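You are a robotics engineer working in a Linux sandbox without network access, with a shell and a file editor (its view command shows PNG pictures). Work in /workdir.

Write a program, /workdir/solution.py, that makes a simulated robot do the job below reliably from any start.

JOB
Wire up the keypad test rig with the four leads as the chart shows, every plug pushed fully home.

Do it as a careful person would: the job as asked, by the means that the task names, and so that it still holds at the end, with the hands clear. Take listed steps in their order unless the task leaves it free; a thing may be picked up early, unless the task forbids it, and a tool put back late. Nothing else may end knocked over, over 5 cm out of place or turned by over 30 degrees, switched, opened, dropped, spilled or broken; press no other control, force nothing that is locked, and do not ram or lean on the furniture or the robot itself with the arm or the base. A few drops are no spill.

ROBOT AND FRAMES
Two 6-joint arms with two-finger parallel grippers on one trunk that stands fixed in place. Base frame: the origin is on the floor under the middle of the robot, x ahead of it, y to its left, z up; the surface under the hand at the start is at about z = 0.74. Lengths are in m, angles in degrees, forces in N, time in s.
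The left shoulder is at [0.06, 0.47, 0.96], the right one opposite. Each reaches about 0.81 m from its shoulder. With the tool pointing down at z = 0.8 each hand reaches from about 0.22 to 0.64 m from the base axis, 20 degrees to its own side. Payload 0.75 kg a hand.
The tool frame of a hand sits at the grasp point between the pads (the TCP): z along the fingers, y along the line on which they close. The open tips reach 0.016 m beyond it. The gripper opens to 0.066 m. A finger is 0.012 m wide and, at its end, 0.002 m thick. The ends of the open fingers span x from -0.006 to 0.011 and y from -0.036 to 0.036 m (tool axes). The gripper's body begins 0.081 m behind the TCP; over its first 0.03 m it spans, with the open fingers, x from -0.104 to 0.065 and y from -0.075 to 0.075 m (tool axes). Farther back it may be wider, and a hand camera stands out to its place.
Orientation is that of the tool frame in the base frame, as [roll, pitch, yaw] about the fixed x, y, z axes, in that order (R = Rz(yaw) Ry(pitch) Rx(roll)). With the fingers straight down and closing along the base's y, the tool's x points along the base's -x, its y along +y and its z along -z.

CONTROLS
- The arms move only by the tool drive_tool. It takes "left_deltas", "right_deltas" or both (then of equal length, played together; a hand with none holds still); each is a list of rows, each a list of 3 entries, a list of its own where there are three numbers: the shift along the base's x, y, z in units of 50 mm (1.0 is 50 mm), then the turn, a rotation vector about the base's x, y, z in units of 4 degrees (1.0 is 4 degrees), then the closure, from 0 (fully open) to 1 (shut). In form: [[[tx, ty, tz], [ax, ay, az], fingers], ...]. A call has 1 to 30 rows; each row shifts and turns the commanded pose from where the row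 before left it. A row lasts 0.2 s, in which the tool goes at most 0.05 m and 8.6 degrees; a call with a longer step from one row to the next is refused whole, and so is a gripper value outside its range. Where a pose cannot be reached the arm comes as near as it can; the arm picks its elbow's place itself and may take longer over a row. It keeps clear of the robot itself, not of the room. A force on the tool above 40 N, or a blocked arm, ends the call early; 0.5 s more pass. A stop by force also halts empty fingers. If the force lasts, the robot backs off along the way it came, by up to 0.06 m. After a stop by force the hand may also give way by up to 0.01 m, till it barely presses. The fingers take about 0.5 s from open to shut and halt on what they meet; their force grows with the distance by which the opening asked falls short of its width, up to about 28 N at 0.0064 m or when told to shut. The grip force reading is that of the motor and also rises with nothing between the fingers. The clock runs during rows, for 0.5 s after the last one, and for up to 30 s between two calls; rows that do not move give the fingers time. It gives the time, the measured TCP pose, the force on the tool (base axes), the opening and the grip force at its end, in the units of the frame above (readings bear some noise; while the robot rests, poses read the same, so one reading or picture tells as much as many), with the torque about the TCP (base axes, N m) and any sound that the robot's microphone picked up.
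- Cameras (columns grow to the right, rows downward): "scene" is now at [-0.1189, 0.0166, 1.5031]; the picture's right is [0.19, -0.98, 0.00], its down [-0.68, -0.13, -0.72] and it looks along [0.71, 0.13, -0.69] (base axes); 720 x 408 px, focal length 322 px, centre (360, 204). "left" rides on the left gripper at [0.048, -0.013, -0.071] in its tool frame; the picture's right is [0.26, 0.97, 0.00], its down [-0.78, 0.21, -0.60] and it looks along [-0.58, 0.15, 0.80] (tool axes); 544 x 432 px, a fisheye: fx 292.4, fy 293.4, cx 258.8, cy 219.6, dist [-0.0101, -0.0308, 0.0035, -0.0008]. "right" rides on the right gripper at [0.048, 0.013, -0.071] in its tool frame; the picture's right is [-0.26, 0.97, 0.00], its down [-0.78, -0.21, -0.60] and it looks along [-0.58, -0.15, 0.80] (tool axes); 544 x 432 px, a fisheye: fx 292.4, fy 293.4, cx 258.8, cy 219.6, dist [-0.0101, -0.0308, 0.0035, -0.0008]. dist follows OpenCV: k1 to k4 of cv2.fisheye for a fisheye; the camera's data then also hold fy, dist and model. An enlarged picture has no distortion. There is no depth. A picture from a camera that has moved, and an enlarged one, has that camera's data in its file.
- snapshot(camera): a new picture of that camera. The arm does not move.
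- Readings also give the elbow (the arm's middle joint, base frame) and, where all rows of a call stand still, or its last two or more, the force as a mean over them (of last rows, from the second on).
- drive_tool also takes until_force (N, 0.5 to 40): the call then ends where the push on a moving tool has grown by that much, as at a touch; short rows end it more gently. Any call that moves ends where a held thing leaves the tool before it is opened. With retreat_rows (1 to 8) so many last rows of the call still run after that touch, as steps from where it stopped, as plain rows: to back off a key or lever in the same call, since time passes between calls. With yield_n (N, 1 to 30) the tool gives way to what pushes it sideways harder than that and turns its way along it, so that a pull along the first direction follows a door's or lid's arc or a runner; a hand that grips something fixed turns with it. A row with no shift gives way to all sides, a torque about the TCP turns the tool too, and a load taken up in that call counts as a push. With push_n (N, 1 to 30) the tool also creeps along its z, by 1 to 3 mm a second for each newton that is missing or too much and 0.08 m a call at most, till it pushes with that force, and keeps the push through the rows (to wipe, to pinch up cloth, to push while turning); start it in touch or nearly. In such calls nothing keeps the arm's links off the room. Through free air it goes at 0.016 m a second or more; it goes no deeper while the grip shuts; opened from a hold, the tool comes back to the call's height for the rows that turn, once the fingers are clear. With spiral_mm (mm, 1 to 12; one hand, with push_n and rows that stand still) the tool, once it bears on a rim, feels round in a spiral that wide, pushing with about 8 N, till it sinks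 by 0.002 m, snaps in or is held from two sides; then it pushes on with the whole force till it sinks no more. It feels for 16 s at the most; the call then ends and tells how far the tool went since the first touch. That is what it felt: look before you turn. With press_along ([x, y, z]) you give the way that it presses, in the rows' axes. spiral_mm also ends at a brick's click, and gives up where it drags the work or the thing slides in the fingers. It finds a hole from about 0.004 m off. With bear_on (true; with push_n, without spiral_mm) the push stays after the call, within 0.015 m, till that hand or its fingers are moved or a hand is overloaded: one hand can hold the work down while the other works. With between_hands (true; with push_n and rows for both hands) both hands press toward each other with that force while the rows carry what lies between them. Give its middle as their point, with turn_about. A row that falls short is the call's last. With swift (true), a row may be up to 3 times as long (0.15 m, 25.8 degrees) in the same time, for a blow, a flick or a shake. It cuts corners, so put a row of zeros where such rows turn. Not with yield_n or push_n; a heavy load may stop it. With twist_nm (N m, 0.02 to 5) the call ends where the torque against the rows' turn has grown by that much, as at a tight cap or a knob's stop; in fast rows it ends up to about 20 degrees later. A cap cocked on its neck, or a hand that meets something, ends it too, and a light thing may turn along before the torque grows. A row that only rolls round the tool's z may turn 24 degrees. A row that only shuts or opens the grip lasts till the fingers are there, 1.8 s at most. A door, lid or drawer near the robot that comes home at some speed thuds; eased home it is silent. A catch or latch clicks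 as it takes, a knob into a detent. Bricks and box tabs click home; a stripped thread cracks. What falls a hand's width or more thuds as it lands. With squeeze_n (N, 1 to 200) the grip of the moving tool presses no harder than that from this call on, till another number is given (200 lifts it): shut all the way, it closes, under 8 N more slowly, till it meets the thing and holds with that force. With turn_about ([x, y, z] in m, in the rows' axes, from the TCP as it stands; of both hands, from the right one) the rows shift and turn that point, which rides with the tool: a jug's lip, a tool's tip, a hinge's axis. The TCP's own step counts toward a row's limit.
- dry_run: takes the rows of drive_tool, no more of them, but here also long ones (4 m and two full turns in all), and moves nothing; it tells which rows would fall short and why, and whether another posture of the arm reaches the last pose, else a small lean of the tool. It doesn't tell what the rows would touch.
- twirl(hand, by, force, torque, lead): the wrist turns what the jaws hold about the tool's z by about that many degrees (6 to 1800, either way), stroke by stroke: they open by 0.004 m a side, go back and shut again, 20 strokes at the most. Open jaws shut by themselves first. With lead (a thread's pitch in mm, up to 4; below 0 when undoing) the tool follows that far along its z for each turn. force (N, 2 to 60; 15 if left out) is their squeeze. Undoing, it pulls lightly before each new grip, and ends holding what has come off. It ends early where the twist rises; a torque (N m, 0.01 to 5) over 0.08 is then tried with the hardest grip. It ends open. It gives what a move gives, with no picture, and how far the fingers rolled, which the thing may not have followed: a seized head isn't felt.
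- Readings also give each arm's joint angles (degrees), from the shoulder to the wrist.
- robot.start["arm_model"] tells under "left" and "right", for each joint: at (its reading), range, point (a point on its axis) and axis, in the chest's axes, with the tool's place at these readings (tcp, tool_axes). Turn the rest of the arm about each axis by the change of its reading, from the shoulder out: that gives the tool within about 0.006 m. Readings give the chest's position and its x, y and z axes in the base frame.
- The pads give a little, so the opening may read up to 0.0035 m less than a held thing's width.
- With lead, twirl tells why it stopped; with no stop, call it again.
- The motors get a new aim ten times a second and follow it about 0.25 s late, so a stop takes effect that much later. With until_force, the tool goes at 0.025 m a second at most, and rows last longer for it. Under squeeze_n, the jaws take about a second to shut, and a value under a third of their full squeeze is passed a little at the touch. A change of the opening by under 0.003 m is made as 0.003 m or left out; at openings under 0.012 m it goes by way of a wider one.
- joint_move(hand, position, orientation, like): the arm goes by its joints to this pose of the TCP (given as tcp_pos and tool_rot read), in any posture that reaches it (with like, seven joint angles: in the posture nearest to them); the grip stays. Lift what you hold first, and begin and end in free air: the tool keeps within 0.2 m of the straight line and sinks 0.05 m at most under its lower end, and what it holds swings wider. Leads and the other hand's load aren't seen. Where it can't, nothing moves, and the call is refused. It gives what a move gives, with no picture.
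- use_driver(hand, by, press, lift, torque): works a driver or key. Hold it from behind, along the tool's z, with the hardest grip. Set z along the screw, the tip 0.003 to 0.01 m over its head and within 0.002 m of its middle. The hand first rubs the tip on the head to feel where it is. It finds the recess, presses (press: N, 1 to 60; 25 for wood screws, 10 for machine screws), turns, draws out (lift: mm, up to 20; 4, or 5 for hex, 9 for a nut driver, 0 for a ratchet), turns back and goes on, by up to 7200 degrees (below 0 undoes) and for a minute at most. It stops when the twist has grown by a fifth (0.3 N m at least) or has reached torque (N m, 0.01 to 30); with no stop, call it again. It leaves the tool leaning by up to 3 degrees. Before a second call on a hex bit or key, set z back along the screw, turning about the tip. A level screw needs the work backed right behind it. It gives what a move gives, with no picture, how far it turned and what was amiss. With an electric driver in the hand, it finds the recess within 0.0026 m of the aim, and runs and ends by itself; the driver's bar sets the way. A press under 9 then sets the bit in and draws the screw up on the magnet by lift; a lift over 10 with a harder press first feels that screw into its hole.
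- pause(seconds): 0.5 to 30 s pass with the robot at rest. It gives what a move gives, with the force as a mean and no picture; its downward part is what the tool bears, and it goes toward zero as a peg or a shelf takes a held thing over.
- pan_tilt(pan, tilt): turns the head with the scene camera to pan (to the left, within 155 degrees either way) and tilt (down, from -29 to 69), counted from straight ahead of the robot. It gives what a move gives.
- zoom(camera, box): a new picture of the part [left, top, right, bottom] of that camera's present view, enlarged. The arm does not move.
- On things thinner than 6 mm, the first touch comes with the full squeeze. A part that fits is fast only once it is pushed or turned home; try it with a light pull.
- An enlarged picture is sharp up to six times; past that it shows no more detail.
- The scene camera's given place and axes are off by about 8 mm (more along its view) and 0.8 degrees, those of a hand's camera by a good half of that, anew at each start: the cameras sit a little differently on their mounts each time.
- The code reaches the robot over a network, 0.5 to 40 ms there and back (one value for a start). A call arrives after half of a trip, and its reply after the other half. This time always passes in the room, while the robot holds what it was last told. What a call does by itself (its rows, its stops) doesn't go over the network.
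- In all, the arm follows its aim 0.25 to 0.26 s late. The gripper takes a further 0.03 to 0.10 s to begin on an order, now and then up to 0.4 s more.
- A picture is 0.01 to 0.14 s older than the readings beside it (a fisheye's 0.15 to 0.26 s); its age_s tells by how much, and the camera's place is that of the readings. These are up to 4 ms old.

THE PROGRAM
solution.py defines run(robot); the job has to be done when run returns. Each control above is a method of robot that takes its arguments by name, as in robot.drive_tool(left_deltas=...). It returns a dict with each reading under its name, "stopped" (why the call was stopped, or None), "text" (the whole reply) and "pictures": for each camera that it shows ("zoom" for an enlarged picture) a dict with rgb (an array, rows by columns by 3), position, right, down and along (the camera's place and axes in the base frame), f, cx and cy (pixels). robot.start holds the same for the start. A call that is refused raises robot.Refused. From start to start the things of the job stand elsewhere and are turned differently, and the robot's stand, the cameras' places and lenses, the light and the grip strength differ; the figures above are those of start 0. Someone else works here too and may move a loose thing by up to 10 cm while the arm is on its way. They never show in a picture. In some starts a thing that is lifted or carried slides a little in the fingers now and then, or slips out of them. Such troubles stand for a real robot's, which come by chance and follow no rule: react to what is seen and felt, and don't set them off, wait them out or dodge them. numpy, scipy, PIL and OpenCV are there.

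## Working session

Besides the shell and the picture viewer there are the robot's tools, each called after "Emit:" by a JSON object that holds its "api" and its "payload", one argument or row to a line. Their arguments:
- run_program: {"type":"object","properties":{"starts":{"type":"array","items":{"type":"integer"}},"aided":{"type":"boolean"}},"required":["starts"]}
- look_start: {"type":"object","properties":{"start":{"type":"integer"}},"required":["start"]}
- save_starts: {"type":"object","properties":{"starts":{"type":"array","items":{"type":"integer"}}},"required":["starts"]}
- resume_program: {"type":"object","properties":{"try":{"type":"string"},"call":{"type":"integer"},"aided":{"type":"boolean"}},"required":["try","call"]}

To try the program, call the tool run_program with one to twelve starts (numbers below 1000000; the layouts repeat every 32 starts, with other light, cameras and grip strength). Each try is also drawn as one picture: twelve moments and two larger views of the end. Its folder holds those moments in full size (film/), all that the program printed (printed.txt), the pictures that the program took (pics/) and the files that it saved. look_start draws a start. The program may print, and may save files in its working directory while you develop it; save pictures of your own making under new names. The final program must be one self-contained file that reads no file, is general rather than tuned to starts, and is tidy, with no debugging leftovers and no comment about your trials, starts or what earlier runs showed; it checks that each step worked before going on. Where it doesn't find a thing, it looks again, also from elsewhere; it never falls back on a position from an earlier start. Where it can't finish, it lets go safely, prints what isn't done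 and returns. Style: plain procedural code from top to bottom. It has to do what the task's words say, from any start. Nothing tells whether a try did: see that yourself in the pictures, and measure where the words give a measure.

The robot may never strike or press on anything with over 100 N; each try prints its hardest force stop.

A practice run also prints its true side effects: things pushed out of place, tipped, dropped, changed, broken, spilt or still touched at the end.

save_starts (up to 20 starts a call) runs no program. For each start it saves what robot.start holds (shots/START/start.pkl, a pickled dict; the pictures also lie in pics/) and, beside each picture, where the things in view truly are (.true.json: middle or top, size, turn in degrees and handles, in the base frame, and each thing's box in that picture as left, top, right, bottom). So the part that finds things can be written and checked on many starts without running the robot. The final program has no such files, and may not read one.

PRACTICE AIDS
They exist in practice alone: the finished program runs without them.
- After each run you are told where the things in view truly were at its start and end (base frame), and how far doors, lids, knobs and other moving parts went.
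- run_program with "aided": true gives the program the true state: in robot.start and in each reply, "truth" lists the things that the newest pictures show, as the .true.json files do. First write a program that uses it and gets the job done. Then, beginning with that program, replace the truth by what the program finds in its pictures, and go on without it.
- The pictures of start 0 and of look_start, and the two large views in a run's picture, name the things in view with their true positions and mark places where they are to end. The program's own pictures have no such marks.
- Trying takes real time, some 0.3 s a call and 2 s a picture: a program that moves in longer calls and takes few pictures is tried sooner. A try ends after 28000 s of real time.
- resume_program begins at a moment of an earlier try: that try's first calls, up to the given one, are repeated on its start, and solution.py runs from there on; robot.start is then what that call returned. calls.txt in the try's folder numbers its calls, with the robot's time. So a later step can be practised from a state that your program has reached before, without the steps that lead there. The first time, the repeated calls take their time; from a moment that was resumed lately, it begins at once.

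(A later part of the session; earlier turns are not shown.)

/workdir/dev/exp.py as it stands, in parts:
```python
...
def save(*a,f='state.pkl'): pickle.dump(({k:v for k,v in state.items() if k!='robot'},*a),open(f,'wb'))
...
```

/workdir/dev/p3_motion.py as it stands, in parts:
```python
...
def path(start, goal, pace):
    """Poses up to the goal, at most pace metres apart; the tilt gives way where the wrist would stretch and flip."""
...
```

```bash
cd /workdir/dev; cat p6_plug.py p8_job.py p9_run.py
```

```text
from p5_plan import *


def finger_cover(gap):
    """Convex parts, in the tool's frame, that take in the fingers and all beside them."""
    return [np.vstack([part, part + [0.002, 0.05 * np.sign(part[0, 1]), 0]]) for parts in finger_shape(gap) for part in parts]


def see_plug(colour, guess, half, sigma):
    """Looks at a plug with the hand's camera; gives its pose in the rig frame, how well it fits, and the picture."""
    camera = hand_camera()
    guess = inverse(camera) @ guess
    picture = close_up("left", apply(guess, [-0.012, 0, 0]), half)
    score = colour_score(picture["rgb"], state["bench"]["left"], colour)
    shown, hiding = plug_shape(colour)
    fits = []
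    for start in (guess, spot_shape(picture, score, (shown, hiding), guess)[0]):
        fingers = [apply(inverse(start) @ state["mount"], part) for part in finger_cover(finger_gap() - 0.001)]
        fits.append(fit_shape(picture, score, (shown, hiding + fingers), start, np.array(sigma)))
    pose, share = fits[1] if fits[1][1] > fits[0][1] + 0.03 else fits[0]
    debug("plug", colour, fits[0][1], fits[1][1], show=(picture, colour, pose))
    return camera @ pose, share, picture


def holds(colour):
    width = 2 * PLUGS[colour]["half"][0]
    return width - 0.0032 < finger_gap() < width + 0.0015


def see_held(colour, held):
    """The pose in the tool's frame of the plug between the fingers (None if it isn't seen), and the picture."""
    twist = 0.03 if PLUGS[colour]["flat"] else 0.001
    for _ in range(3):
        if not holds(colour):
            break
        seen, share, picture = see_plug(colour, tool_pose() @ held, 0.04, [twist, 0.12, 0.03, 0.005, 0.002, 0.005])
        before, held = held, inverse(tool_pose()) @ seen
        debug("  held", pp(grasp_pose(26) @ held))
        if share > 0.8 or (share > 0.5 and np.linalg.norm(difference(before, held)[:3]) < 0.002):
            return held, picture
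    return None, None


def slopes(rgb):
    """Directions of the edges in a picture, much the same however strong the edges are."""
    grey = cv2.GaussianBlur(np.log(cv2.cvtColor(rgb, cv2.COLOR_RGB2GRAY).astype(np.float32) + 25), (0, 0), 0.8)
    slope = np.stack(np.gradient(grey), -1)
    return slope / np.sqrt((slope ** 2).sum(2, keepdims=True) + 0.12 ** 2)


def match_socket(picture, name, colour, held, reach):
    """Matches what shows of a socket and its label between the fingers; gives the likeness and how far off it is."""
    half = PLUGS[colour]["half"]
    pin = block_edges([0, -half[0], -half[1]], [PLUGS[colour]["pin"], half[0], half[1]])
    pin = pin * [1, 0.8, 0.65] if PLUGS[colour]["flat"] else pin * [1, 0.5, 0.5]
    plug = [apply(held, part) for part in plug_shape(colour)[0] + [pin]]
    hidden = silhouette(picture, finger_cover(finger_gap() - 0.001) + plug, state["mount"])
    u, v = np.round(texel(*state["sockets"][name][1:])).astype(int)
    rows, columns = np.mgrid[v - 70:v + 22, u - 50:u + 50]
    pixels = project(picture, apply(inverse(hand_camera()), face_point(np.stack([columns, rows], -1))))
    shown = cv2.erode(sample(1 - hidden, pixels), np.ones((5, 5))).astype(np.float32)
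    seen = slopes(sample(cv2.GaussianBlur(picture["rgb"], (0, 0), 1.8), pixels)) * shown[..., None]
    known = slopes(state["face"][v - 70 - reach:v + 22 + reach, u - 50 - reach:u + 50 + reach])
    energy = cv2.matchTemplate((known ** 2).sum(2), shown, cv2.TM_CCORR) + 20
    likely, shift = peak(cv2.matchTemplate(known, seen, cv2.TM_CCORR) / np.sqrt(energy * ((seen ** 2).sum() + 20)))
    debug("  socket", likely, shift * TEXEL * 1000, keep=(picture, state["bias"], name, colour, held, hand_camera(), finger_gap()))
    return likely, np.r_[0, shift * TEXEL]


def stands_out(picture, name, colour):
    """How far a plug's body stands off its socket, by what has changed in the head's picture; None if it is gone."""
    change = np.abs(picture["rgb"].astype(np.float32) - state["empty"]).max(2)
    score = np.clip(change / np.float32(0.5 * state["bench"]["scene"].max()), 0, 1)
    rig, shape = state["rig_in_head"], plug_shape(colour)
    fits = [fit_shape(picture, score, shape, rig @ seat_pose(name, back, 0),
                      np.array([0.01, 0.02, 0.02, 0.01, 0.0003, 0.0002]), (0.005, 0.003, 0.002)) for back in (0.002, 0.008)]
    pose = max(fits, key=lambda fit: fit[1])[0]
    filled = score[silhouette(picture, shape[0][:1], pose) > 0] > 0.3
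    return -(inverse(rig) @ pose)[0, 3] if filled.sum() > 0.6 * filled.size else None
from p7_insert import *

MOST_STEPS = 45
POOR = 9  # a step that costs more is done only when a closer look finds no better one


def rise():
    pose = tool_pose()
    return as_read(shifted(pose, UP * max(0.0, TRAVEL_Z - pose[2, 3])), state["bias"])


def check_plugs():
    """Parks the hand and sees which of the plugs that snapped in are still there; gives how far each stands out."""
    travel(rise(), PARKED["left"], pace=0.04)
    if not state["snapped"]:
        return {}
    picture = boxes_picture(state["rig_in_head"])
    outs = {name: stands_out(picture, name, colour) for name, colour in state["snapped"].items()}
    debug("outs", {name: out if out is None else round(out * 1000, 1) for name, out in outs.items()})
    state["seated"] = {name: colour for name, colour in state["snapped"].items() if outs[name] is not None}
    return {name: outs[name] for name in state["seated"]}


def survey_from_head():
    """Gives, for each colour, where the bench map shows its lead."""
    rig = state["rig_in_head"]
    view = bench_map([close_up("scene", apply(rig, [-0.165, y, -0.04]), 0.175) for y in (-0.18, 0.29)], rig)
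    debug("survey", map=view)
    return lead_scores(view, state["bench"]["scene"])


def survey_from_hand(heading):
    """The same for a part of the bench from the hand's camera, which also sees behind the robot's platform."""
    state["bias"] = local_bias([0, 0.1, 0])
    want_gap(OPEN_GAP)
    travel(frame(aim(heading, 0), [0.28, 0.25, 0.95]), pace=0.04)
    view = bench_map([call("snapshot", camera="left")["pictures"]["left"]], inverse(hand_camera()))
    debug("hand survey", map=view)
    return lead_scores(view, state["bench"]["left"])


def inward(point, most):
    """A shift of at most so much from a point toward the free middle of the bench."""
    return AHEAD * np.clip(BENCH_MIDDLE - point[0], -most, most)


def touch_down():
    """Lowers the hand till it bears on the bench; tells whether nothing else stopped it."""
    for _ in range(4):
        height = read_pose()[2, 3]
        if drive(rest(7), push_n=5, press_along=[0, 0, -1])["stopped"]:
            return False
        debug("  touch", (height - read_pose()[2, 3]) * 1000, tool_pose()[:3, 3] * 1000, tool_force())
        if height - read_pose()[2, 3] < 0.0015:
            break
    return True


def let_go(gap):
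    """Opens the fingers where they are and lifts them clear."""
    set_gap(gap)
    pose = tool_pose()
    move(shifted(pose, 0.02 * UP), shifted(pose, inward(pose[:3, 3], 0.025) + 0.07 * UP))


def pick_plug(colour, plug, grasp):
    """Takes a plug that lies on the bench and lifts it; gives its pose in the tool's frame, or None."""
    state["bias"] = local_bias(plug[:3, 3])
    gap, away = grasp_gap(colour), inward(plug[:3, 3], 0.035)
    want_gap(0.045)
    above = shifted(plug @ grasp, away)
    move(shifted(above, UP * (TRAVEL_Z - above[2, 3])), pace=0.04)
    for shift, half, leeway in ((away + [0, 0, 0.055], 0.06, 0.04), (away / 3 + [0, 0, 0.03], 0.04, 0.015),
                                ([0, 0, 0.019], 0.035, 0.01)):
        if not move(shifted(plug @ grasp, shift)):
            return None
        seen, share, _ = see_plug(colour, plug, half, [0.06, 0.06, 0.15, 0.02, 0.02, 0.02])
        debug("  off", pp(inverse(plug) @ seen))
        if share < 0.45 or np.linalg.norm(difference(plug, seen)[:3]) > leeway:
            note(colour, "unseen", plug)
            return None
        plug = seen
        want_gap(gap + 0.004)
    want_gap(gap)
    for _ in range(2):
        move(shifted(plug @ grasp, [0, 0, 0.016]), pace=0.01)
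    if not (move(shifted(plug @ grasp, [0, 0, 0.004]), pace=0.004) and touch_down()):
        return None
    debug("  down", pp(inverse(plug) @ tool_pose() @ inverse(grasp)), tool_force())
    set_gap(0)
    debug("  shut", "%.4f" % finger_gap(), tool_force())
    if not holds(colour):
        return None
    pose = tool_pose()
    move(shifted(pose, [0, 0, 0.025]), shifted(pose, away + [0, 0, CARRY_HEIGHT]), pace=0.015)
    return see_held(colour, inverse(grasp_pose(aim_angles(grasp)[1])))[0]


def put_down(colour):
    """Lays what the fingers may hold on the free middle of the bench and lets go."""
    pose = tool_pose()
    if state["closure"] == 1 and finger_gap() > 0.004 and pose[2, 3] > 0.035 - SOCKET_HEIGHT:
        spot = [BENCH_MIDDLE, max(pose[1, 3], 0.0), 0.03 - SOCKET_HEIGHT]
        move(shifted(pose, inward(pose[:3, 3], 0.04)), frame(aim(*aim_angles(pose)[:2]), spot), pace=0.015)
        touch_down()
    let_go(grasp_gap(colour) + 0.006)


def pull_toward(goal):
    """Shifts the hand toward a point with no more than a light pull, so that it stops where the lead is caught."""
    for _ in range(8):
        way = goal - tool_pose()[:3, 3]
        distance = np.linalg.norm(way)
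        if distance < 0.015:
            return
        drive(rest(min(int(distance / 0.004), 20)), push_n=6, press_along=unit(way).tolist())
        debug("  pull", distance * 1000, (goal - tool_pose()[:3, 3]) * 1000, aim_angles(tool_pose()), tool_force())
        if np.linalg.norm(goal - tool_pose()[:3, 3]) > distance - min(distance / 3, 0.02):
            return


def connect(colour, plug, grasp, name, draw):
    """Takes a plug from the bench to its socket, by way of a pose that draws the lead's other plug into the open."""
    held = pick_plug(colour, plug, grasp)
    if well_held(held) and draw is not None:
        pull_toward(draw[:3, 3])
    if not (well_held(held) and plug_in(colour, name, held)):
        debug("* FAILED")
        put_down(colour)


def see_cable(colour, guess):
    """The pose of a piece of cable, set right across its length by the hand's camera; None if it isn't there."""
    pose = inverse(hand_camera()) @ guess
    picture = close_up("left", pose[:3, 3], 0.05)
    along, across = np.mgrid[-12:13, -35:36] * 0.001
    view = sample(picture["rgb"], project(picture, apply(pose, np.stack([along, across, 0 * along], -1))))
    score = cv2.GaussianBlur(colour_score(view, state["bench"]["left"], colour), (0, 0), 1.2) - 3 * np.abs(across)
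    found = score.max(1) > 0.25
    debug("  cable", found.sum(), show=(picture, np.stack([along[:, 0], across[0, score.argmax(1)], 0 * along[:, 0]], -1)[found], pose))
    if found.sum() < 12:
        return None
    slope, offset = theilslopes(across[0, score.argmax(1)][found], along[found, 0])[:2]
    return nudged(guess, [0, 0, np.clip(np.arctan(slope), -0.2, 0.2), 0, offset, 0])


def pinch_cable(colour, lying, grasp, gap):
    """Sets the fingers on the bench astride a piece of cable and shuts them; tells whether they have it."""
    state["bias"] = local_bias(lying[:3, 3])
    cable, away = shifted(lying, -0.006 * UP), inward(lying[:3, 3], 0.025)
    want_gap(gap + 0.008)
    above = shifted(cable @ grasp, away)
    move(shifted(above, UP * (TRAVEL_Z - above[2, 3])), pace=0.04)
    for shift in (away + 0.045 * UP, away / 3 + 0.024 * UP):
        cable = see_cable(colour, cable) if move(shifted(cable @ grasp, shift)) else None
        if cable is None:
            return False
        want_gap(gap)
    for _ in range(3):
        for _ in range(2):
            move(shifted(cable @ grasp, 0.012 * UP), pace=0.01)
        if not touch_down():
            return False
        lowest = min(apply(tool_pose(), hand_points(gap))[:, 2])
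        cable = see_cable(colour, shifted(cable, UP * (lowest + 0.002 - cable[2, 3])))
        if cable is None:
            return False
        aside = (inverse(cable) @ tool_pose() @ inverse(grasp))[1, 3]
        debug("  aside", aside * 1000, aim_angles(tool_pose()), tool_pose()[:3, 3] * 1000, tool_force())
        if abs(aside) < 0.004:
            break
        move(shifted(tool_pose(), 0.02 * UP), pace=0.01)
    else:
        return False
    set_gap(0.013)
    touch_down()
    drive([wind_up([0, 0, -5, 0, 0, 0]) - np.r_[0.008 * abs(grasp[2, 1]) * UP, 0, 0, 0]])
    debug("  preload", tool_pose()[:3, 3] * 1000, tool_force())
    set_gap(0)
    debug("  cable gap", "%.4f" % finger_gap(), tool_pose()[:3, 3] * 1000, tool_force())
    return 0.0012 < finger_gap() < 0.0047


def tug(colour, cable, grasp, gap, goal):
    """Takes a lead by its cable and draws it to where its plug lies free."""
    if pinch_cable(colour, cable, grasp, gap):
        pose = tool_pose()
        there = shifted(goal, UP * (pose[2, 3] - goal[2, 3]))
        move(shifted(pose, inward(pose[:3, 3], 0.012) + 0.04 * UP), shifted(there, 0.04 * UP), shifted(there, 0.02 * UP),
             pace=0.012)
        debug("  carried", "%.4f" % finger_gap())
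        touch_down()
    else: debug("* FAILED")  # DEV
    let_go(CABLE_GAP)


def lead_steps(colour, scores, plugs, blocks):
    """What can be done for a lead now, each as (cost, action, the action's details)."""
    free = [name for name in state["wiring"][colour] if name not in state["seated"]]
    others = np.float32(np.max([scores[other] for other in PLUGS if other != colour], axis=0) > 0.3)
    for other in PLUGS:
        for plug in plugs[other] if other != colour else []:
            others = np.maximum(others, footprint(plug, -BODY, PLUGS[other]["pin"], 0.005))
    clutter = np.max([others] + [footprint(plug, -BODY, PLUGS[colour]["pin"], 0.005) for plug in plugs[colour]], axis=0)
    room = cv2.distanceTransform(np.uint8(others == 0), cv2.DIST_L2, 3) * np.float32(CELL)
    awkward = least_roll(free[-1], state["local"][free[-1]], grasp_pose(26)) < -25
    # Seated plugs would hem in the loose ones that lie just before them.
    hindrance = 3 * sum(plugs[other][0][0, 3] > -0.12 and -0.02 < plugs[other][0][1, 3] - SOCKETS[name] < 0.08
                        for name in free for other in PLUGS if other != colour and plugs[other])
    steps = []
    for index, plug in enumerate(plugs[colour]):
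        name = free[-1] if awkward else free[index]
        own = (scores[colour] > 0.3) * (1 - footprint(plug, -0.055, 0.02, PLUGS[colour]["half"][0] + 0.004))
        plan = plan_grasp(colour, plug, state["tilt"][name], np.maximum(others, own), blocks)
        trouble = POOR
        if plan:
            trouble = plan[0] + 4 * tried(colour, "connect", plug)
            later, draw = (POOR if len(free) == 2 else 0), None
            if len(plugs[colour]) == 2:
                later, draw = plan_draw(colour, name, plug, plan[1], plugs[colour][1 - index], room, blocks)
                later = later / 2 + hindrance + 5 * index
            steps.append((trouble + later, connect, (plug, plan[1], name, draw)))
        tugging = plan_tug(colour, plug, scores[colour], clutter, room, blocks) if trouble > 3.5 else None
        if tugging:
            urgent = len(free) == 2 and index == 0 and not plan
            steps.append((tugging[0] / 2 + (-3 if urgent else 4.5) + 5 * index + 2 * tried(colour, "tug"), tug, tugging[1:]))
    debug("  options", colour, [(plug[:2, 3] * 1000, round(aim_angles(plug @ grasp_pose(0))[0])) for plug in plugs[colour]], hindrance, [(round(float(o[0]), 1), o[1].__name__) for o in steps])
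    return steps


def next_step(scores):
    """The best thing to do now, as (cost, colour, action, details). A begun lead goes first, then those near the boxes."""
    blocks, steps, plugs, doubts = obstacles(), [], {}, {}
    for colour, ends in state["wiring"].items():
        count = sum(name not in state["seated"] for name in ends)
        found = [(30 * max(0.85 - quality, 0) + 3 * tried(colour, "unseen", plug) - quality / 100, plug)
                 for plug, quality in (find_plugs(scores, colour) if count else [])]
        found = sorted(found, key=lambda entry: entry[0])[:count]
        plugs[colour] = sorted((plug for _, plug in found), key=lambda plug: -plug[1, 3])
        doubts[colour] = max((doubt for doubt, _ in found), default=0)
    for colour in PLUGS:
        if plugs[colour]:
            wait = -2 if colour in state["seated"].values() else -40 * np.mean([plug[0, 3] for plug in plugs[colour]])
            wait += tried(colour, "connect") + doubts[colour]
            steps += [(cost + wait, cost + doubts[colour], colour, *step)
                      for cost, *step in lead_steps(colour, scores, plugs, blocks)]
    return min(steps, key=lambda step: step[0])[1:] if steps else (np.inf, None, None, None)


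def wire_up():
    """Looks, does the best step and looks again till all is wired; gives how far each seated plug stands out."""
    outs = check_plugs()
    for _ in range(MOST_STEPS):
        all_in = len(outs) == 2 * len(PLUGS)
        loose = [name for name, out in outs.items() if (out > LOOSE and tried(name, "push") < 3)
                 or (all_in and out > PLUGS[state["seated"][name]]["play"] and not tried(name, "push"))]
        if loose:
            name = loose[0]
            debug("* step again", name, outs[name] * 1000)
            note(name, "push", seat_pose(name, outs[name], 0))
            push_again(state["seated"][name], name, outs[name])
        elif all_in:
            break
        else:
            step = next_step(survey_from_head())
            for heading in (90, -90, 0):
                if step[0] > POOR:
                    step = min(step, next_step(survey_from_hand(heading)), key=lambda step: step[0])
            cost, colour, action, details = step
            if action is None:
                return check_plugs()
            debug("* step", colour, action.__name__, cost, details[0][:2, 3] * 1000, aim_angles(details[1]), details[2], None if details[3] is None else details[3][:2, 3] * 1000)
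            note(colour, action.__name__, details[0])
            action(colour, *details)
        outs = check_plugs()
    return outs
from p8_job import *


def run(robot):
    try:
        if not begin(robot):
            print("Not done: the boxes or the chart could not be made out, so nothing is wired.")
            return
        outs = wire_up()
    except robot.Refused as refusal:
        print("Not done: the robot refused a call:", refusal)
        set_gap(CABLE_GAP)
        return
    for colour, ends in state["wiring"].items():
        for name in ends:
            if outs.get(name, np.inf) > LOOSE:
                print(f"Not done: the {colour} lead is not home in {name}.")
```

```bash
cd /workdir; cat dev/u.py; ls runs/061_start67 | head -30; cd runs/061_start67; python -c "
import sys; sys.path.insert(0,'/workdir/dev')
from PIL import Image
fs=['d058.jpg','d080.jpg','d081.jpg','d082.jpg','d104.jpg','d105.jpg']
ims=[Image.open(f) for f in fs]
print([i.size for i in ims])
w,h=ims[0].size
m=Image.new('RGB',(3*w,2*h))
for k,i in enumerate(ims): m.paste(i,((k%3)*w,(k//3)*h))
m.save('/tmp/m.png')
"
```

```text
import json,numpy as np,cv2
from PIL import Image
def load(path):
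    p=json.load(open(path.replace('.png','.json')))
    for k in('position','right','down','along','dist'):
        if k in p: p[k]=np.array(p[k])
    p['rgb']=np.array(Image.open(path).convert('RGB'))
    return p
def ray(p,u,v):
    d=p['right']*(u-p['cx'])/p['f']+p['down']*(v-p['cy'])/p['f']+p['along']
    return d/np.linalg.norm(d)
def onz(p,u,v,z=0.74):
    d=ray(p,u,v); return p['position']+d*(z-p['position'][2])/d[2]
def montage(fs,out='/tmp/m.png',cols=2,scale=1):
    ims=[Image.open(f).convert('RGB') if isinstance(f,str) else Image.fromarray(f) for f in fs]
    ims=[i.resize((int(i.width*scale),int(i.height*scale)),Image.LANCZOS) for i in ims]
    w=max(i.width for i in ims);h=max(i.height for i in ims)
    W=Image.new('RGB',(w*cols,h*((len(ims)+cols-1)//cols)))
    for i,m in enumerate(ims): W.paste(m,((i%cols)*w,(i//cols)*h))
    W.save(out)
def plot(series,size=(320,200),line=True,title=''):
    im=np.full((size[1],size[0],3),255,np.uint8)
    X=np.concatenate([s[0] for s in series]);Y=np.concatenate([s[1] for s in series])
    f=lambda x,y:(int(30+(x-X.min())/(np.ptp(X)+1e-9)*(size[0]-40)),int(size[1]-20-(y-Y.min())/(np.ptp(Y)+1e-9)*(size[1]-40)))
    for (x,y),c in zip(series,[(0,0,200),(200,0,0),(0,150,0),(150,0,150)]*3):
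        P=[f(a,b) for a,b in zip(x,y)]
        for p in P: cv2.circle(im,p,2,c,-1)
        if line: cv2.polylines(im,[np.array(P)],False,c,1)
    cv2.putText(im,'%s y %.2f..%.2f'%(title,Y.min(),Y.max()),(2,12),0,.42,(0,0,0),1);cv2.putText(im,'x %.2f..%.2f'%(X.min(),X.max()),(60,size[1]-4),0,.42,(0,0,0),1)
    return im
def pic_of(run,call):
    import glob
    calls=[int(l.split()[0]) for l in open(run+'/calls.txt') if l.split()[-1]=='zoom']
    return load(sorted(glob.glob(run+'/pics/*_zoom.png'),key=lambda f:int(f.split('/')[-1].split('_')[0]))[calls.index(call)])
c100.pkl
c146.pkl
c198.pkl
c253.pkl
c342.pkl
c413.pkl
calls.txt
d001.jpg
d001.pkl
d002.jpg
d002.pkl
d003.jpg
d003.pkl
d004.jpg
d004.pkl
d005.jpg
d005.pkl
d006.jpg
d006.pkl
d007.jpg
d007.pkl
d008.jpg
d008.pkl
d009.jpg
d009.pkl
d010.jpg
d010.pkl
d011.jpg
d011.pkl
d012.jpg
[(544, 544), (544, 544), (544, 544), (544, 544), (544, 544), (544, 544)]
```

View /tmp/m.png

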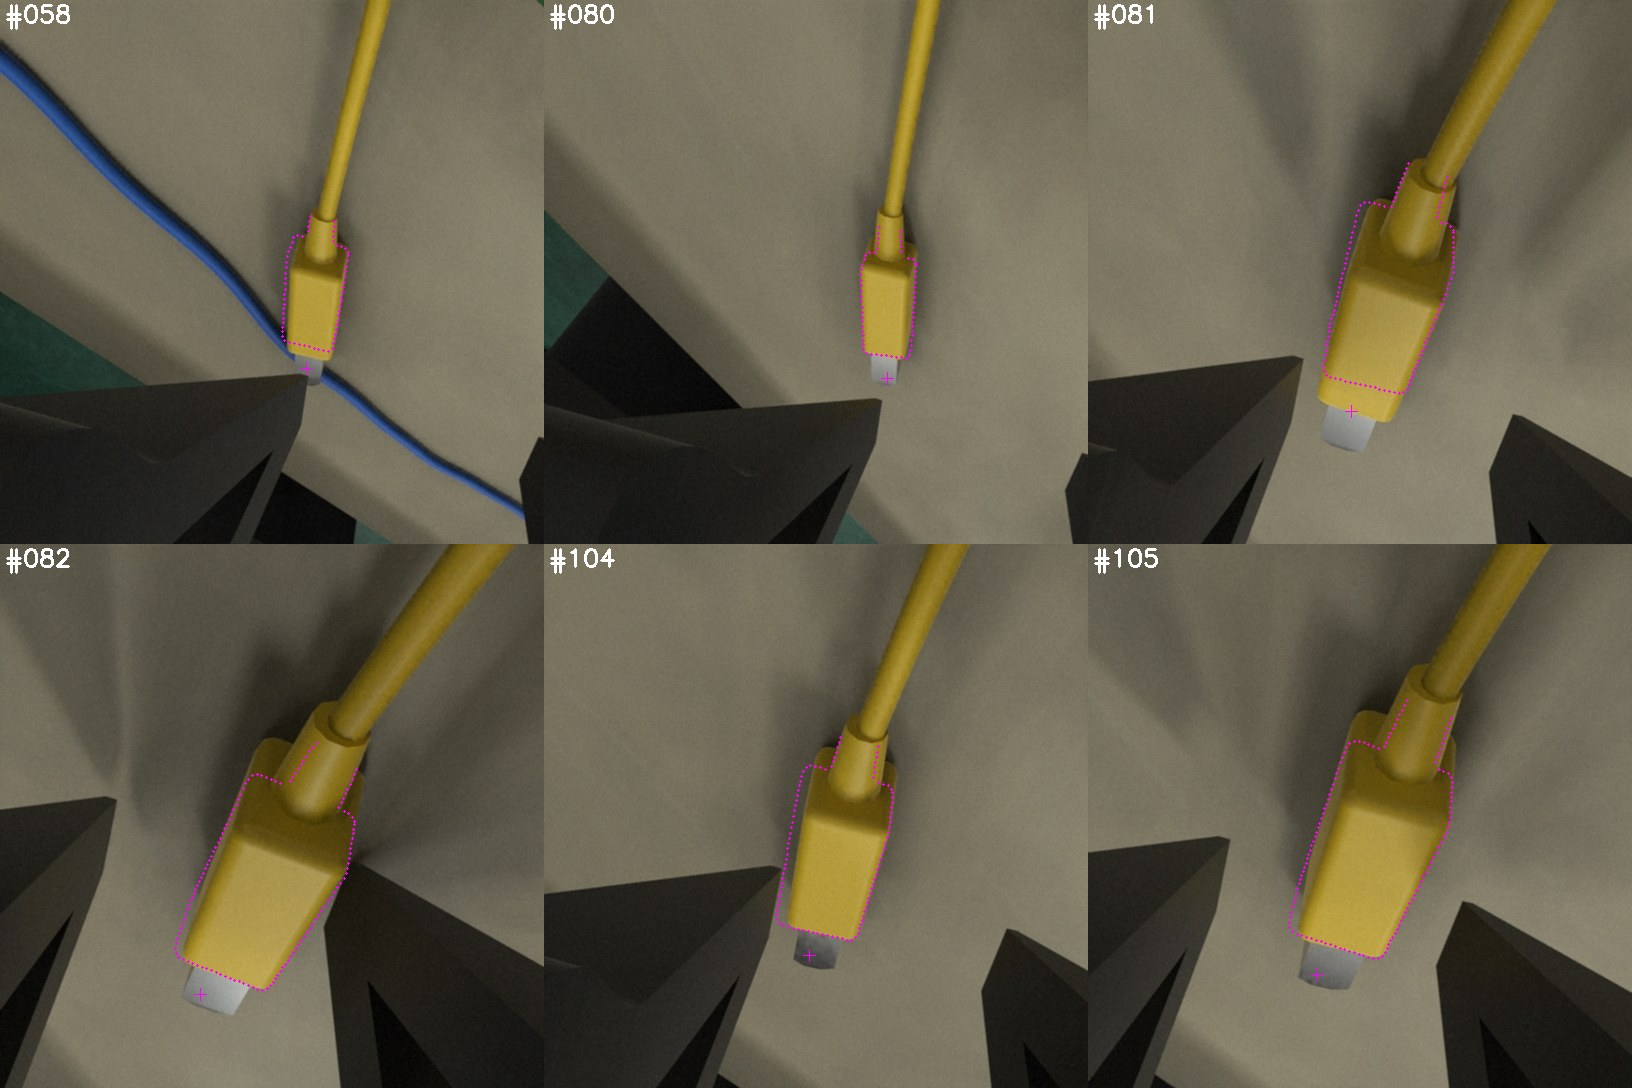

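```bash
cd /workdir/dev; cat p1_vision.py p2b_bench.py
```

```text
import functools
import itertools

import cv2
import numpy as np
from scipy.optimize import least_squares
from scipy.spatial.transform import Rotation
from scipy.stats import theilslopes

TABLE_Z = 0.74
UP = np.array([0.0, 0.0, 1.0])
# Log chroma (red-green, blue-yellow) of each lead against the bench top.
HUES = {"red": (0.78, -0.34), "yellow": (0.11, -0.95), "green": (-0.56, 0.04), "blue": (-0.52, 0.96)}
# Plug frame: origin in the front of the body, x toward the tip, y across, z up.
PLUGS = {
    "red": dict(flat=False, half=(0.006, 0.006), pin=0.010, cable=0.32, sway=(0, 0.4), play=0.0007),
    "green": dict(flat=False, half=(0.006, 0.006), pin=0.014, cable=0.43, sway=(1, 1), play=0.0004),
    "yellow": dict(flat=True, half=(0.008, 0.0065), pin=0.013, cable=0.43, sway=(1, 1), play=0.00085),
    "blue": dict(flat=True, half=(0.008, 0.0065), pin=0.013, cable=0.5, sway=(1, 1), play=0.00085),
}
BODY, SLEEVE = 0.028, 0.010


def debug(*a, **k): HOOK[0](*a, **k)  # DEV
from dbg import pp, extra  # DEV
HOOK = [lambda *a, **k: None]  # DEV


def turn(vector):
    return Rotation.from_rotvec(vector).as_matrix()


def turn_vector(matrix):
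    return Rotation.from_matrix(matrix).as_rotvec()


def frame(rotation, origin):
    pose = np.eye(4)
    pose[:3, :3], pose[:3, 3] = rotation, origin
    return pose


def apply(pose, points):
    return np.asarray(points, float) @ pose[:3, :3].T + pose[:3, 3]


def inverse(pose):
    return frame(pose[:3, :3].T, -pose[:3, :3].T @ pose[:3, 3])


def nudged(pose, step):
    """The pose turned by step[:3] and shifted by step[3:] in its own axes."""
    return pose @ frame(turn(step[:3]), step[3:])


def camera_pose(picture):
    axes = np.column_stack([picture["right"], picture["down"], picture["along"]])
    u, _, vt = np.linalg.svd(axes)
    return frame(u @ vt, picture["position"])


def project(picture, points):
    """Pixels of points that are given in the camera's axes."""
    points = np.asarray(points, float)
    x, y, z = points[..., 0], points[..., 1], points[..., 2]
    if picture.get("model") == "fisheye":
        side = np.maximum(np.hypot(x, y), 1e-9)
        angle = np.arctan2(side, z)
        scale = angle * np.polyval([*picture["dist"][::-1], 1.0], np.minimum(angle, 1.3) ** 2) / side
    else:
        scale = 1.0 / np.maximum(z, 1e-4)
    return np.stack([picture["cx"] - 0.5 + picture["f"] * x * scale,
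                     picture["cy"] - 0.5 + picture.get("fy", picture["f"]) * y * scale], -1)


def sample(image, pixels):
    pixels = np.clip(pixels, -100, 5000).astype(np.float32)
    return cv2.remap(image, pixels[..., 0], pixels[..., 1], cv2.INTER_LINEAR)


def chroma(rgb, bench):
    level = np.log((np.asarray(rgb, np.float32) + 8) / (np.float32(bench) + 8))
    return np.stack([level[..., 0] - level[..., 1], level[..., 2] - (level[..., 0] + level[..., 1]) / 2], -1)


def colour_score(rgb, bench, colour):
    """About 1 on a lead of this colour, 0 or less on everything else."""
    hue = np.float32(HUES[colour])
    seen = chroma(rgb, bench)
    along = seen @ hue / (hue @ hue)
    across = np.abs(seen @ np.float32([hue[1], -hue[0]])) / (hue @ hue)
    return np.clip(along - 1.5 * np.maximum(across - 0.15 * np.maximum(along, 0) - 0.08, 0), 0, 1)


def pixel_ray(picture, u, v):
    """Direction of a pixel of an undistorted picture, in the camera's axes."""
    ray = np.array([(u + 0.5 - picture["cx"]) / picture["f"], (v + 0.5 - picture["cy"]) / picture["f"], 1.0])
    return ray / np.linalg.norm(ray)


def ring(x, radius, count=32):
    angle = np.arange(count) * 2 * np.pi / count
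    return np.stack([np.full(count, x), radius * np.cos(angle), radius * np.sin(angle)], -1)


def plug_shape(colour):
    """Convex parts of a plug: those whose outline counts (body, sleeve) and those that hide it (cable)."""
    half = PLUGS[colour]["half"]
    if PLUGS[colour]["flat"]:
        rounding = 0.0016
        ball = np.array([[x, y, z] for x in range(3) for y in range(3) for z in range(3) if x + y + z], float)
        corner = np.array([BODY / 2, *half]) + rounding * (ball / np.linalg.norm(ball, axis=1, keepdims=True) - 1)
        body = np.vstack([corner * [a, b, c] for a in (-1, 1) for b in (-1, 1) for c in (-1, 1)]) - [BODY / 2, 0, 0]
    else:
        body = np.vstack([ring(0, half[0] - 0.0002), ring(-0.0002, half[0]),
                          ring(0.0005 - BODY, half[0]), ring(-BODY, half[0] - 0.0005)])
    end = -BODY - SLEEVE
    return [body, np.vstack([ring(-BODY, 0.00385), ring(end, 0.003)])], [np.vstack([ring(end, 0.0024), ring(end - 0.01, 0.004)])]


FINGER = np.array([-0.00295, 0.00707, 0.00168, -0.342, 0.193, 0.095, 0.461])


def finger_slice(gap, side, back):
    front, rear, thick, to_front, to_rear, to_inner, to_outer = FINGER
    return [[x, side * (gap / 2 + y), 0.016 - back] for x in (front + to_front * back, rear + to_rear * back)
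            for y in (to_inner * back, thick + to_outer * back)]


def finger_shape(gap):
    """Convex parts of the fingers in the tool frame: their ends, and what lies behind these."""
    return [[np.array(finger_slice(gap, side, a) + finger_slice(gap, side, b)) for side in (-1, 1)]
            for a, b in ((0.0, 0.025), (0.022, 0.068))]


def outline(picture, shape, pose, spacing):
    """Points of a shape that lie on its outline in the picture, and the outward normals there."""
    parts = shape[0] + shape[1]
    pixels = [project(picture, apply(pose, part)).astype(np.float32) for part in parts]
    hulls = [cv2.convexHull(p, returnPoints=False).ravel() for p in pixels]
    points, normals = [], []
    for k in range(len(shape[0])):
        corners, flat = parts[k][hulls[k]], pixels[k][hulls[k]]
        edges = np.roll(flat, -1, 0) - flat
        lengths = np.linalg.norm(edges, axis=1) + 1e-6
        ends = np.cumsum(lengths)
        for s in np.arange(0, min(ends[-1], 600 * spacing), spacing):
            i = np.searchsorted(ends, s)
            share = 1 - (ends[i] - s) / lengths[i]
            at = tuple(float(v) for v in flat[i] + share * edges[i])
            if all(cv2.pointPolygonTest(pixels[j][hulls[j]], at, True) < -spacing / 2
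                   for j in range(len(parts)) if j != k):
                points.append(corners[i] + share * (corners[(i + 1) % len(corners)] - corners[i]))
                normals.append(np.array([edges[i][1], -edges[i][0]]) / lengths[i])
    return np.reshape(points, (-1, 3)), np.reshape(normals, (-1, 2))


def find_edges(rgb, score, pixels, normals, reach):
    """Along each normal, where the score drops; and whether it does so clearly."""
    steps = np.arange(-reach - 4, reach + 5)
    lines = pixels[:, None] + steps[None, :, None] * normals[:, None]
    drop = cv2.filter2D(sample(score, lines), -1, np.float32([[1, 1, 1, 1, 0, -1, -1, -1, -1]]) / 4)
    best = (drop[:, 4:-4] * (1 - 0.3 * np.abs(steps[4:-4]) / reach)).argmax(1) + 4
    change = np.linalg.norm(np.gradient(sample(rgb, lines), axis=1), axis=2)
    weight = change ** 3 * (np.abs(np.arange(len(steps)) - best[:, None]) <= 3) + 1e-9
    found = pixels + ((weight * steps).sum(1) / weight.sum(1))[:, None] * normals
    inside = (found > 4).all(1) & (found < np.array(rgb.shape[1::-1]) - 5).all(1)
    return found, (drop[np.arange(len(pixels)), best] > 0.25) & inside


def fit_shape(picture, score, shape, guess, sigma, reaches=(0.003, 0.0015, 0.0008, 0.0005)):
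    """Pose of a shape in the camera from its outline, and the share of the outline that fits."""
    rgb = cv2.GaussianBlur(picture["rgb"].astype(np.float32), (0, 0), 0.8)
    score = cv2.GaussianBlur(score, (0, 0), 0.8)
    step, share = np.zeros(6), 0.0
    per_metre = picture["f"] / np.linalg.norm(guess[:3, 3])
    for reach in reaches:
        pose = nudged(guess, step)
        points, normals = outline(picture, shape, pose, max(2.0, 0.0005 * per_metre))
        if len(points) < 12:
            return guess, 0.0
        found, clear = find_edges(rgb, score, project(picture, apply(pose, points)), normals,
                                  max(2, int(reach * per_metre)))
        if clear.sum() < 10:
            return guess, 0.0

        def miss(trial):
            return ((project(picture, apply(nudged(guess, trial), points)) - found) * normals).sum(1)[clear] / per_metre

        soft = max(reach / 4, 0.00012)

        def costs(trial):
            misses = miss(trial) / soft
            return np.r_[np.sign(misses) * np.sqrt(np.log1p(misses ** 2)) * soft / 0.0003, trial / sigma]

        step = least_squares(costs, step, x_scale=[0.05] * 3 + [0.001] * 3).x
        share = (np.abs(miss(step)) < max(0.0004, 1.2 / per_metre)).sum() / len(points)
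    return nudged(guess, step), share


def silhouette(picture, parts, pose):
    mask = np.zeros(picture["rgb"].shape[:2], np.uint8)
    for part in parts:
        hull = cv2.convexHull(np.clip(project(picture, apply(pose, part)), -2000, 3000).astype(np.float32))
        cv2.fillConvexPoly(mask, np.round(hull).astype(np.int32), 1)
    return mask


def spot_shape(picture, score, shape, guess):
    """The guess swung about the camera to where the score shows the shape best, and how well it does."""
    filled, hidden = [silhouette(picture, parts, guess)[::2, ::2] for parts in shape]
    if filled.sum() < 20:
        return guess, 0.0
    margin = max(2, int(0.0015 * picture["f"] / np.linalg.norm(guess[:3, 3])))
    around = cv2.dilate(filled, cv2.getStructuringElement(cv2.MORPH_ELLIPSE, (2 * margin + 1,) * 2)) > (filled | hidden)
    x, y, w, h = cv2.boundingRect(filled | around)
    kernel = (filled / filled.sum() - 0.7 * around / around.sum())[y:y + h, x:x + w].astype(np.float32)
    match = cv2.filter2D(np.clip(score[::2, ::2] / 0.6, 0, 1), -1, kernel, borderType=cv2.BORDER_CONSTANT)
    _, best, _, at = cv2.minMaxLoc(match)
    swing = np.cross(pixel_ray(picture, 2 * (x + w // 2), 2 * (y + h // 2)), pixel_ray(picture, 2 * at[0], 2 * at[1]))
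    return frame(guess[:3, :3], turn(swing) @ guess[:3, 3]), best
from p2_rig import *

# The map of the bench has a cell for each mm: rows run back from the box fronts, columns from left to right.
MAP_CORNER = np.array([0.0, 0.53])
MAP_SIZE = (345, 950)
CELL = 0.001


def map_cell(points):
    """Column and row of points of the rig frame."""
    return ((MAP_CORNER - np.asarray(points)[..., :2]) / CELL)[..., ::-1]


def map_point(column, row):
    """The point of the rig frame, at half a plug's height over the bench, that a cell shows."""
    return np.stack([MAP_CORNER[0] - row * CELL, MAP_CORNER[1] - column * CELL, 0 * row + 0.008 - SOCKET_HEIGHT], -1)


def bench_map(pictures, rig):
    """The bench from above, put together from pictures of one camera; rig is the rig's pose in that camera."""
    points = apply(rig, map_point(*np.mgrid[:MAP_SIZE[0], :MAP_SIZE[1]][::-1]))
    view, best = np.zeros((*MAP_SIZE, 3), np.uint8), np.full(MAP_SIZE, 1.0)
    for picture in pictures:
        pixels = project(picture, points)
        off_centre = np.abs(2 * pixels / picture["rgb"].shape[1::-1] - 1).max(2)
        nearer = off_centre < best
        view[nearer], best[nearer] = sample(picture["rgb"], pixels)[nearer], off_centre[nearer]
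    return view


def lead_scores(view, bench):
    scores = {colour: colour_score(cv2.GaussianBlur(view, (0, 0), 0.7), bench, colour) for colour in HUES}
    strongest = np.max(list(scores.values()), axis=0)
    for score in scores.values():
        score[(score < strongest) | (view.max(2) < 0.3 * max(bench))] = 0
        score[:5] = 0
    return scores


def plug_kernel(colour, heading):
    """Weights that give about 1 on a plug with this heading, and about a half on a piece of cable."""
    rows, columns = np.mgrid[-30:31, -30:31] * CELL
    along = -rows * np.cos(heading) - columns * np.sin(heading)
    across = np.abs(rows * np.sin(heading) - columns * np.cos(heading))
    half = PLUGS[colour]["half"][0]
    zones = [(0.55, (np.abs(along) < 0.012) & (across < half - 0.0005) & (across > 0.003)),
             (0.2, (np.abs(along) < 0.012) & (across <= 0.003)),
             (0.25, (along < -0.016) & (along > -0.03) & (across < 0.002)),
             (-0.4, (np.abs(along) < 0.014) & (across > half + 0.004) & (across < half + 0.008)),
             (-0.2, (along < -0.018) & (along > -0.026) & (across > 0.0065) & (across < 0.01)),
             (-0.4, (along > 0.018) & (along < 0.028) & (across < half))]
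    return sum(weight * zone / zone.sum() for weight, zone in zones).astype(np.float32)


def find_plugs(scores, colour):
    """Poses in the rig frame of what looks like plugs on the bench, with how well each shows."""
    lead = np.clip((scores[colour] - 0.2) / 0.35, 0, 1)
    crossing = cv2.dilate(np.max([scores[other] for other in PLUGS if other != colour], axis=0), np.ones((3, 3))) > 0.3
    lead[crossing] = cv2.morphologyEx(lead, cv2.MORPH_CLOSE, cv2.getStructuringElement(cv2.MORPH_ELLIPSE, (13, 13)))[crossing]
    headings = np.radians(np.arange(0, 360, 10))
    fits = np.array([cv2.filter2D(lead, -1, plug_kernel(colour, h), borderType=cv2.BORDER_CONSTANT) for h in headings])
    best, plugs = fits.max(0), []
    best[:7] = 0
    for _ in range(5):
        _, quality, _, (column, row) = cv2.minMaxLoc(best)
        if quality < (0.68 if plugs else 0.6):
            break
        k, r, c = np.nonzero((fits > quality - 0.06) & (best > 0))
        same = (np.hypot(r - row, c - column) < 8) & (np.cos(headings[k] - headings[fits[:, row, column].argmax()]) > 0)
        weight = (fits[k, r, c] - quality + 0.06) * same
        axes = turn(UP * np.angle(weight @ np.exp(1j * headings[k])))
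        middle = map_point(weight @ c / weight.sum(), weight @ r / weight.sum())
        tip = middle + axes[:, 0] * (BODY / 2 + PLUGS[colour]["pin"])
        if tip[0] < 0.004 or tip[1] > 0.39:  # otherwise it sits in a socket
            plugs.append((frame(axes, middle + axes[:, 0] * BODY / 2), quality))
        front, rear = np.round(map_cell(middle + np.outer([0.008, -0.026], axes[:, 0]))).astype(int).tolist()
        cv2.line(best, front, rear, 0.0, 20)
    return plugs
```

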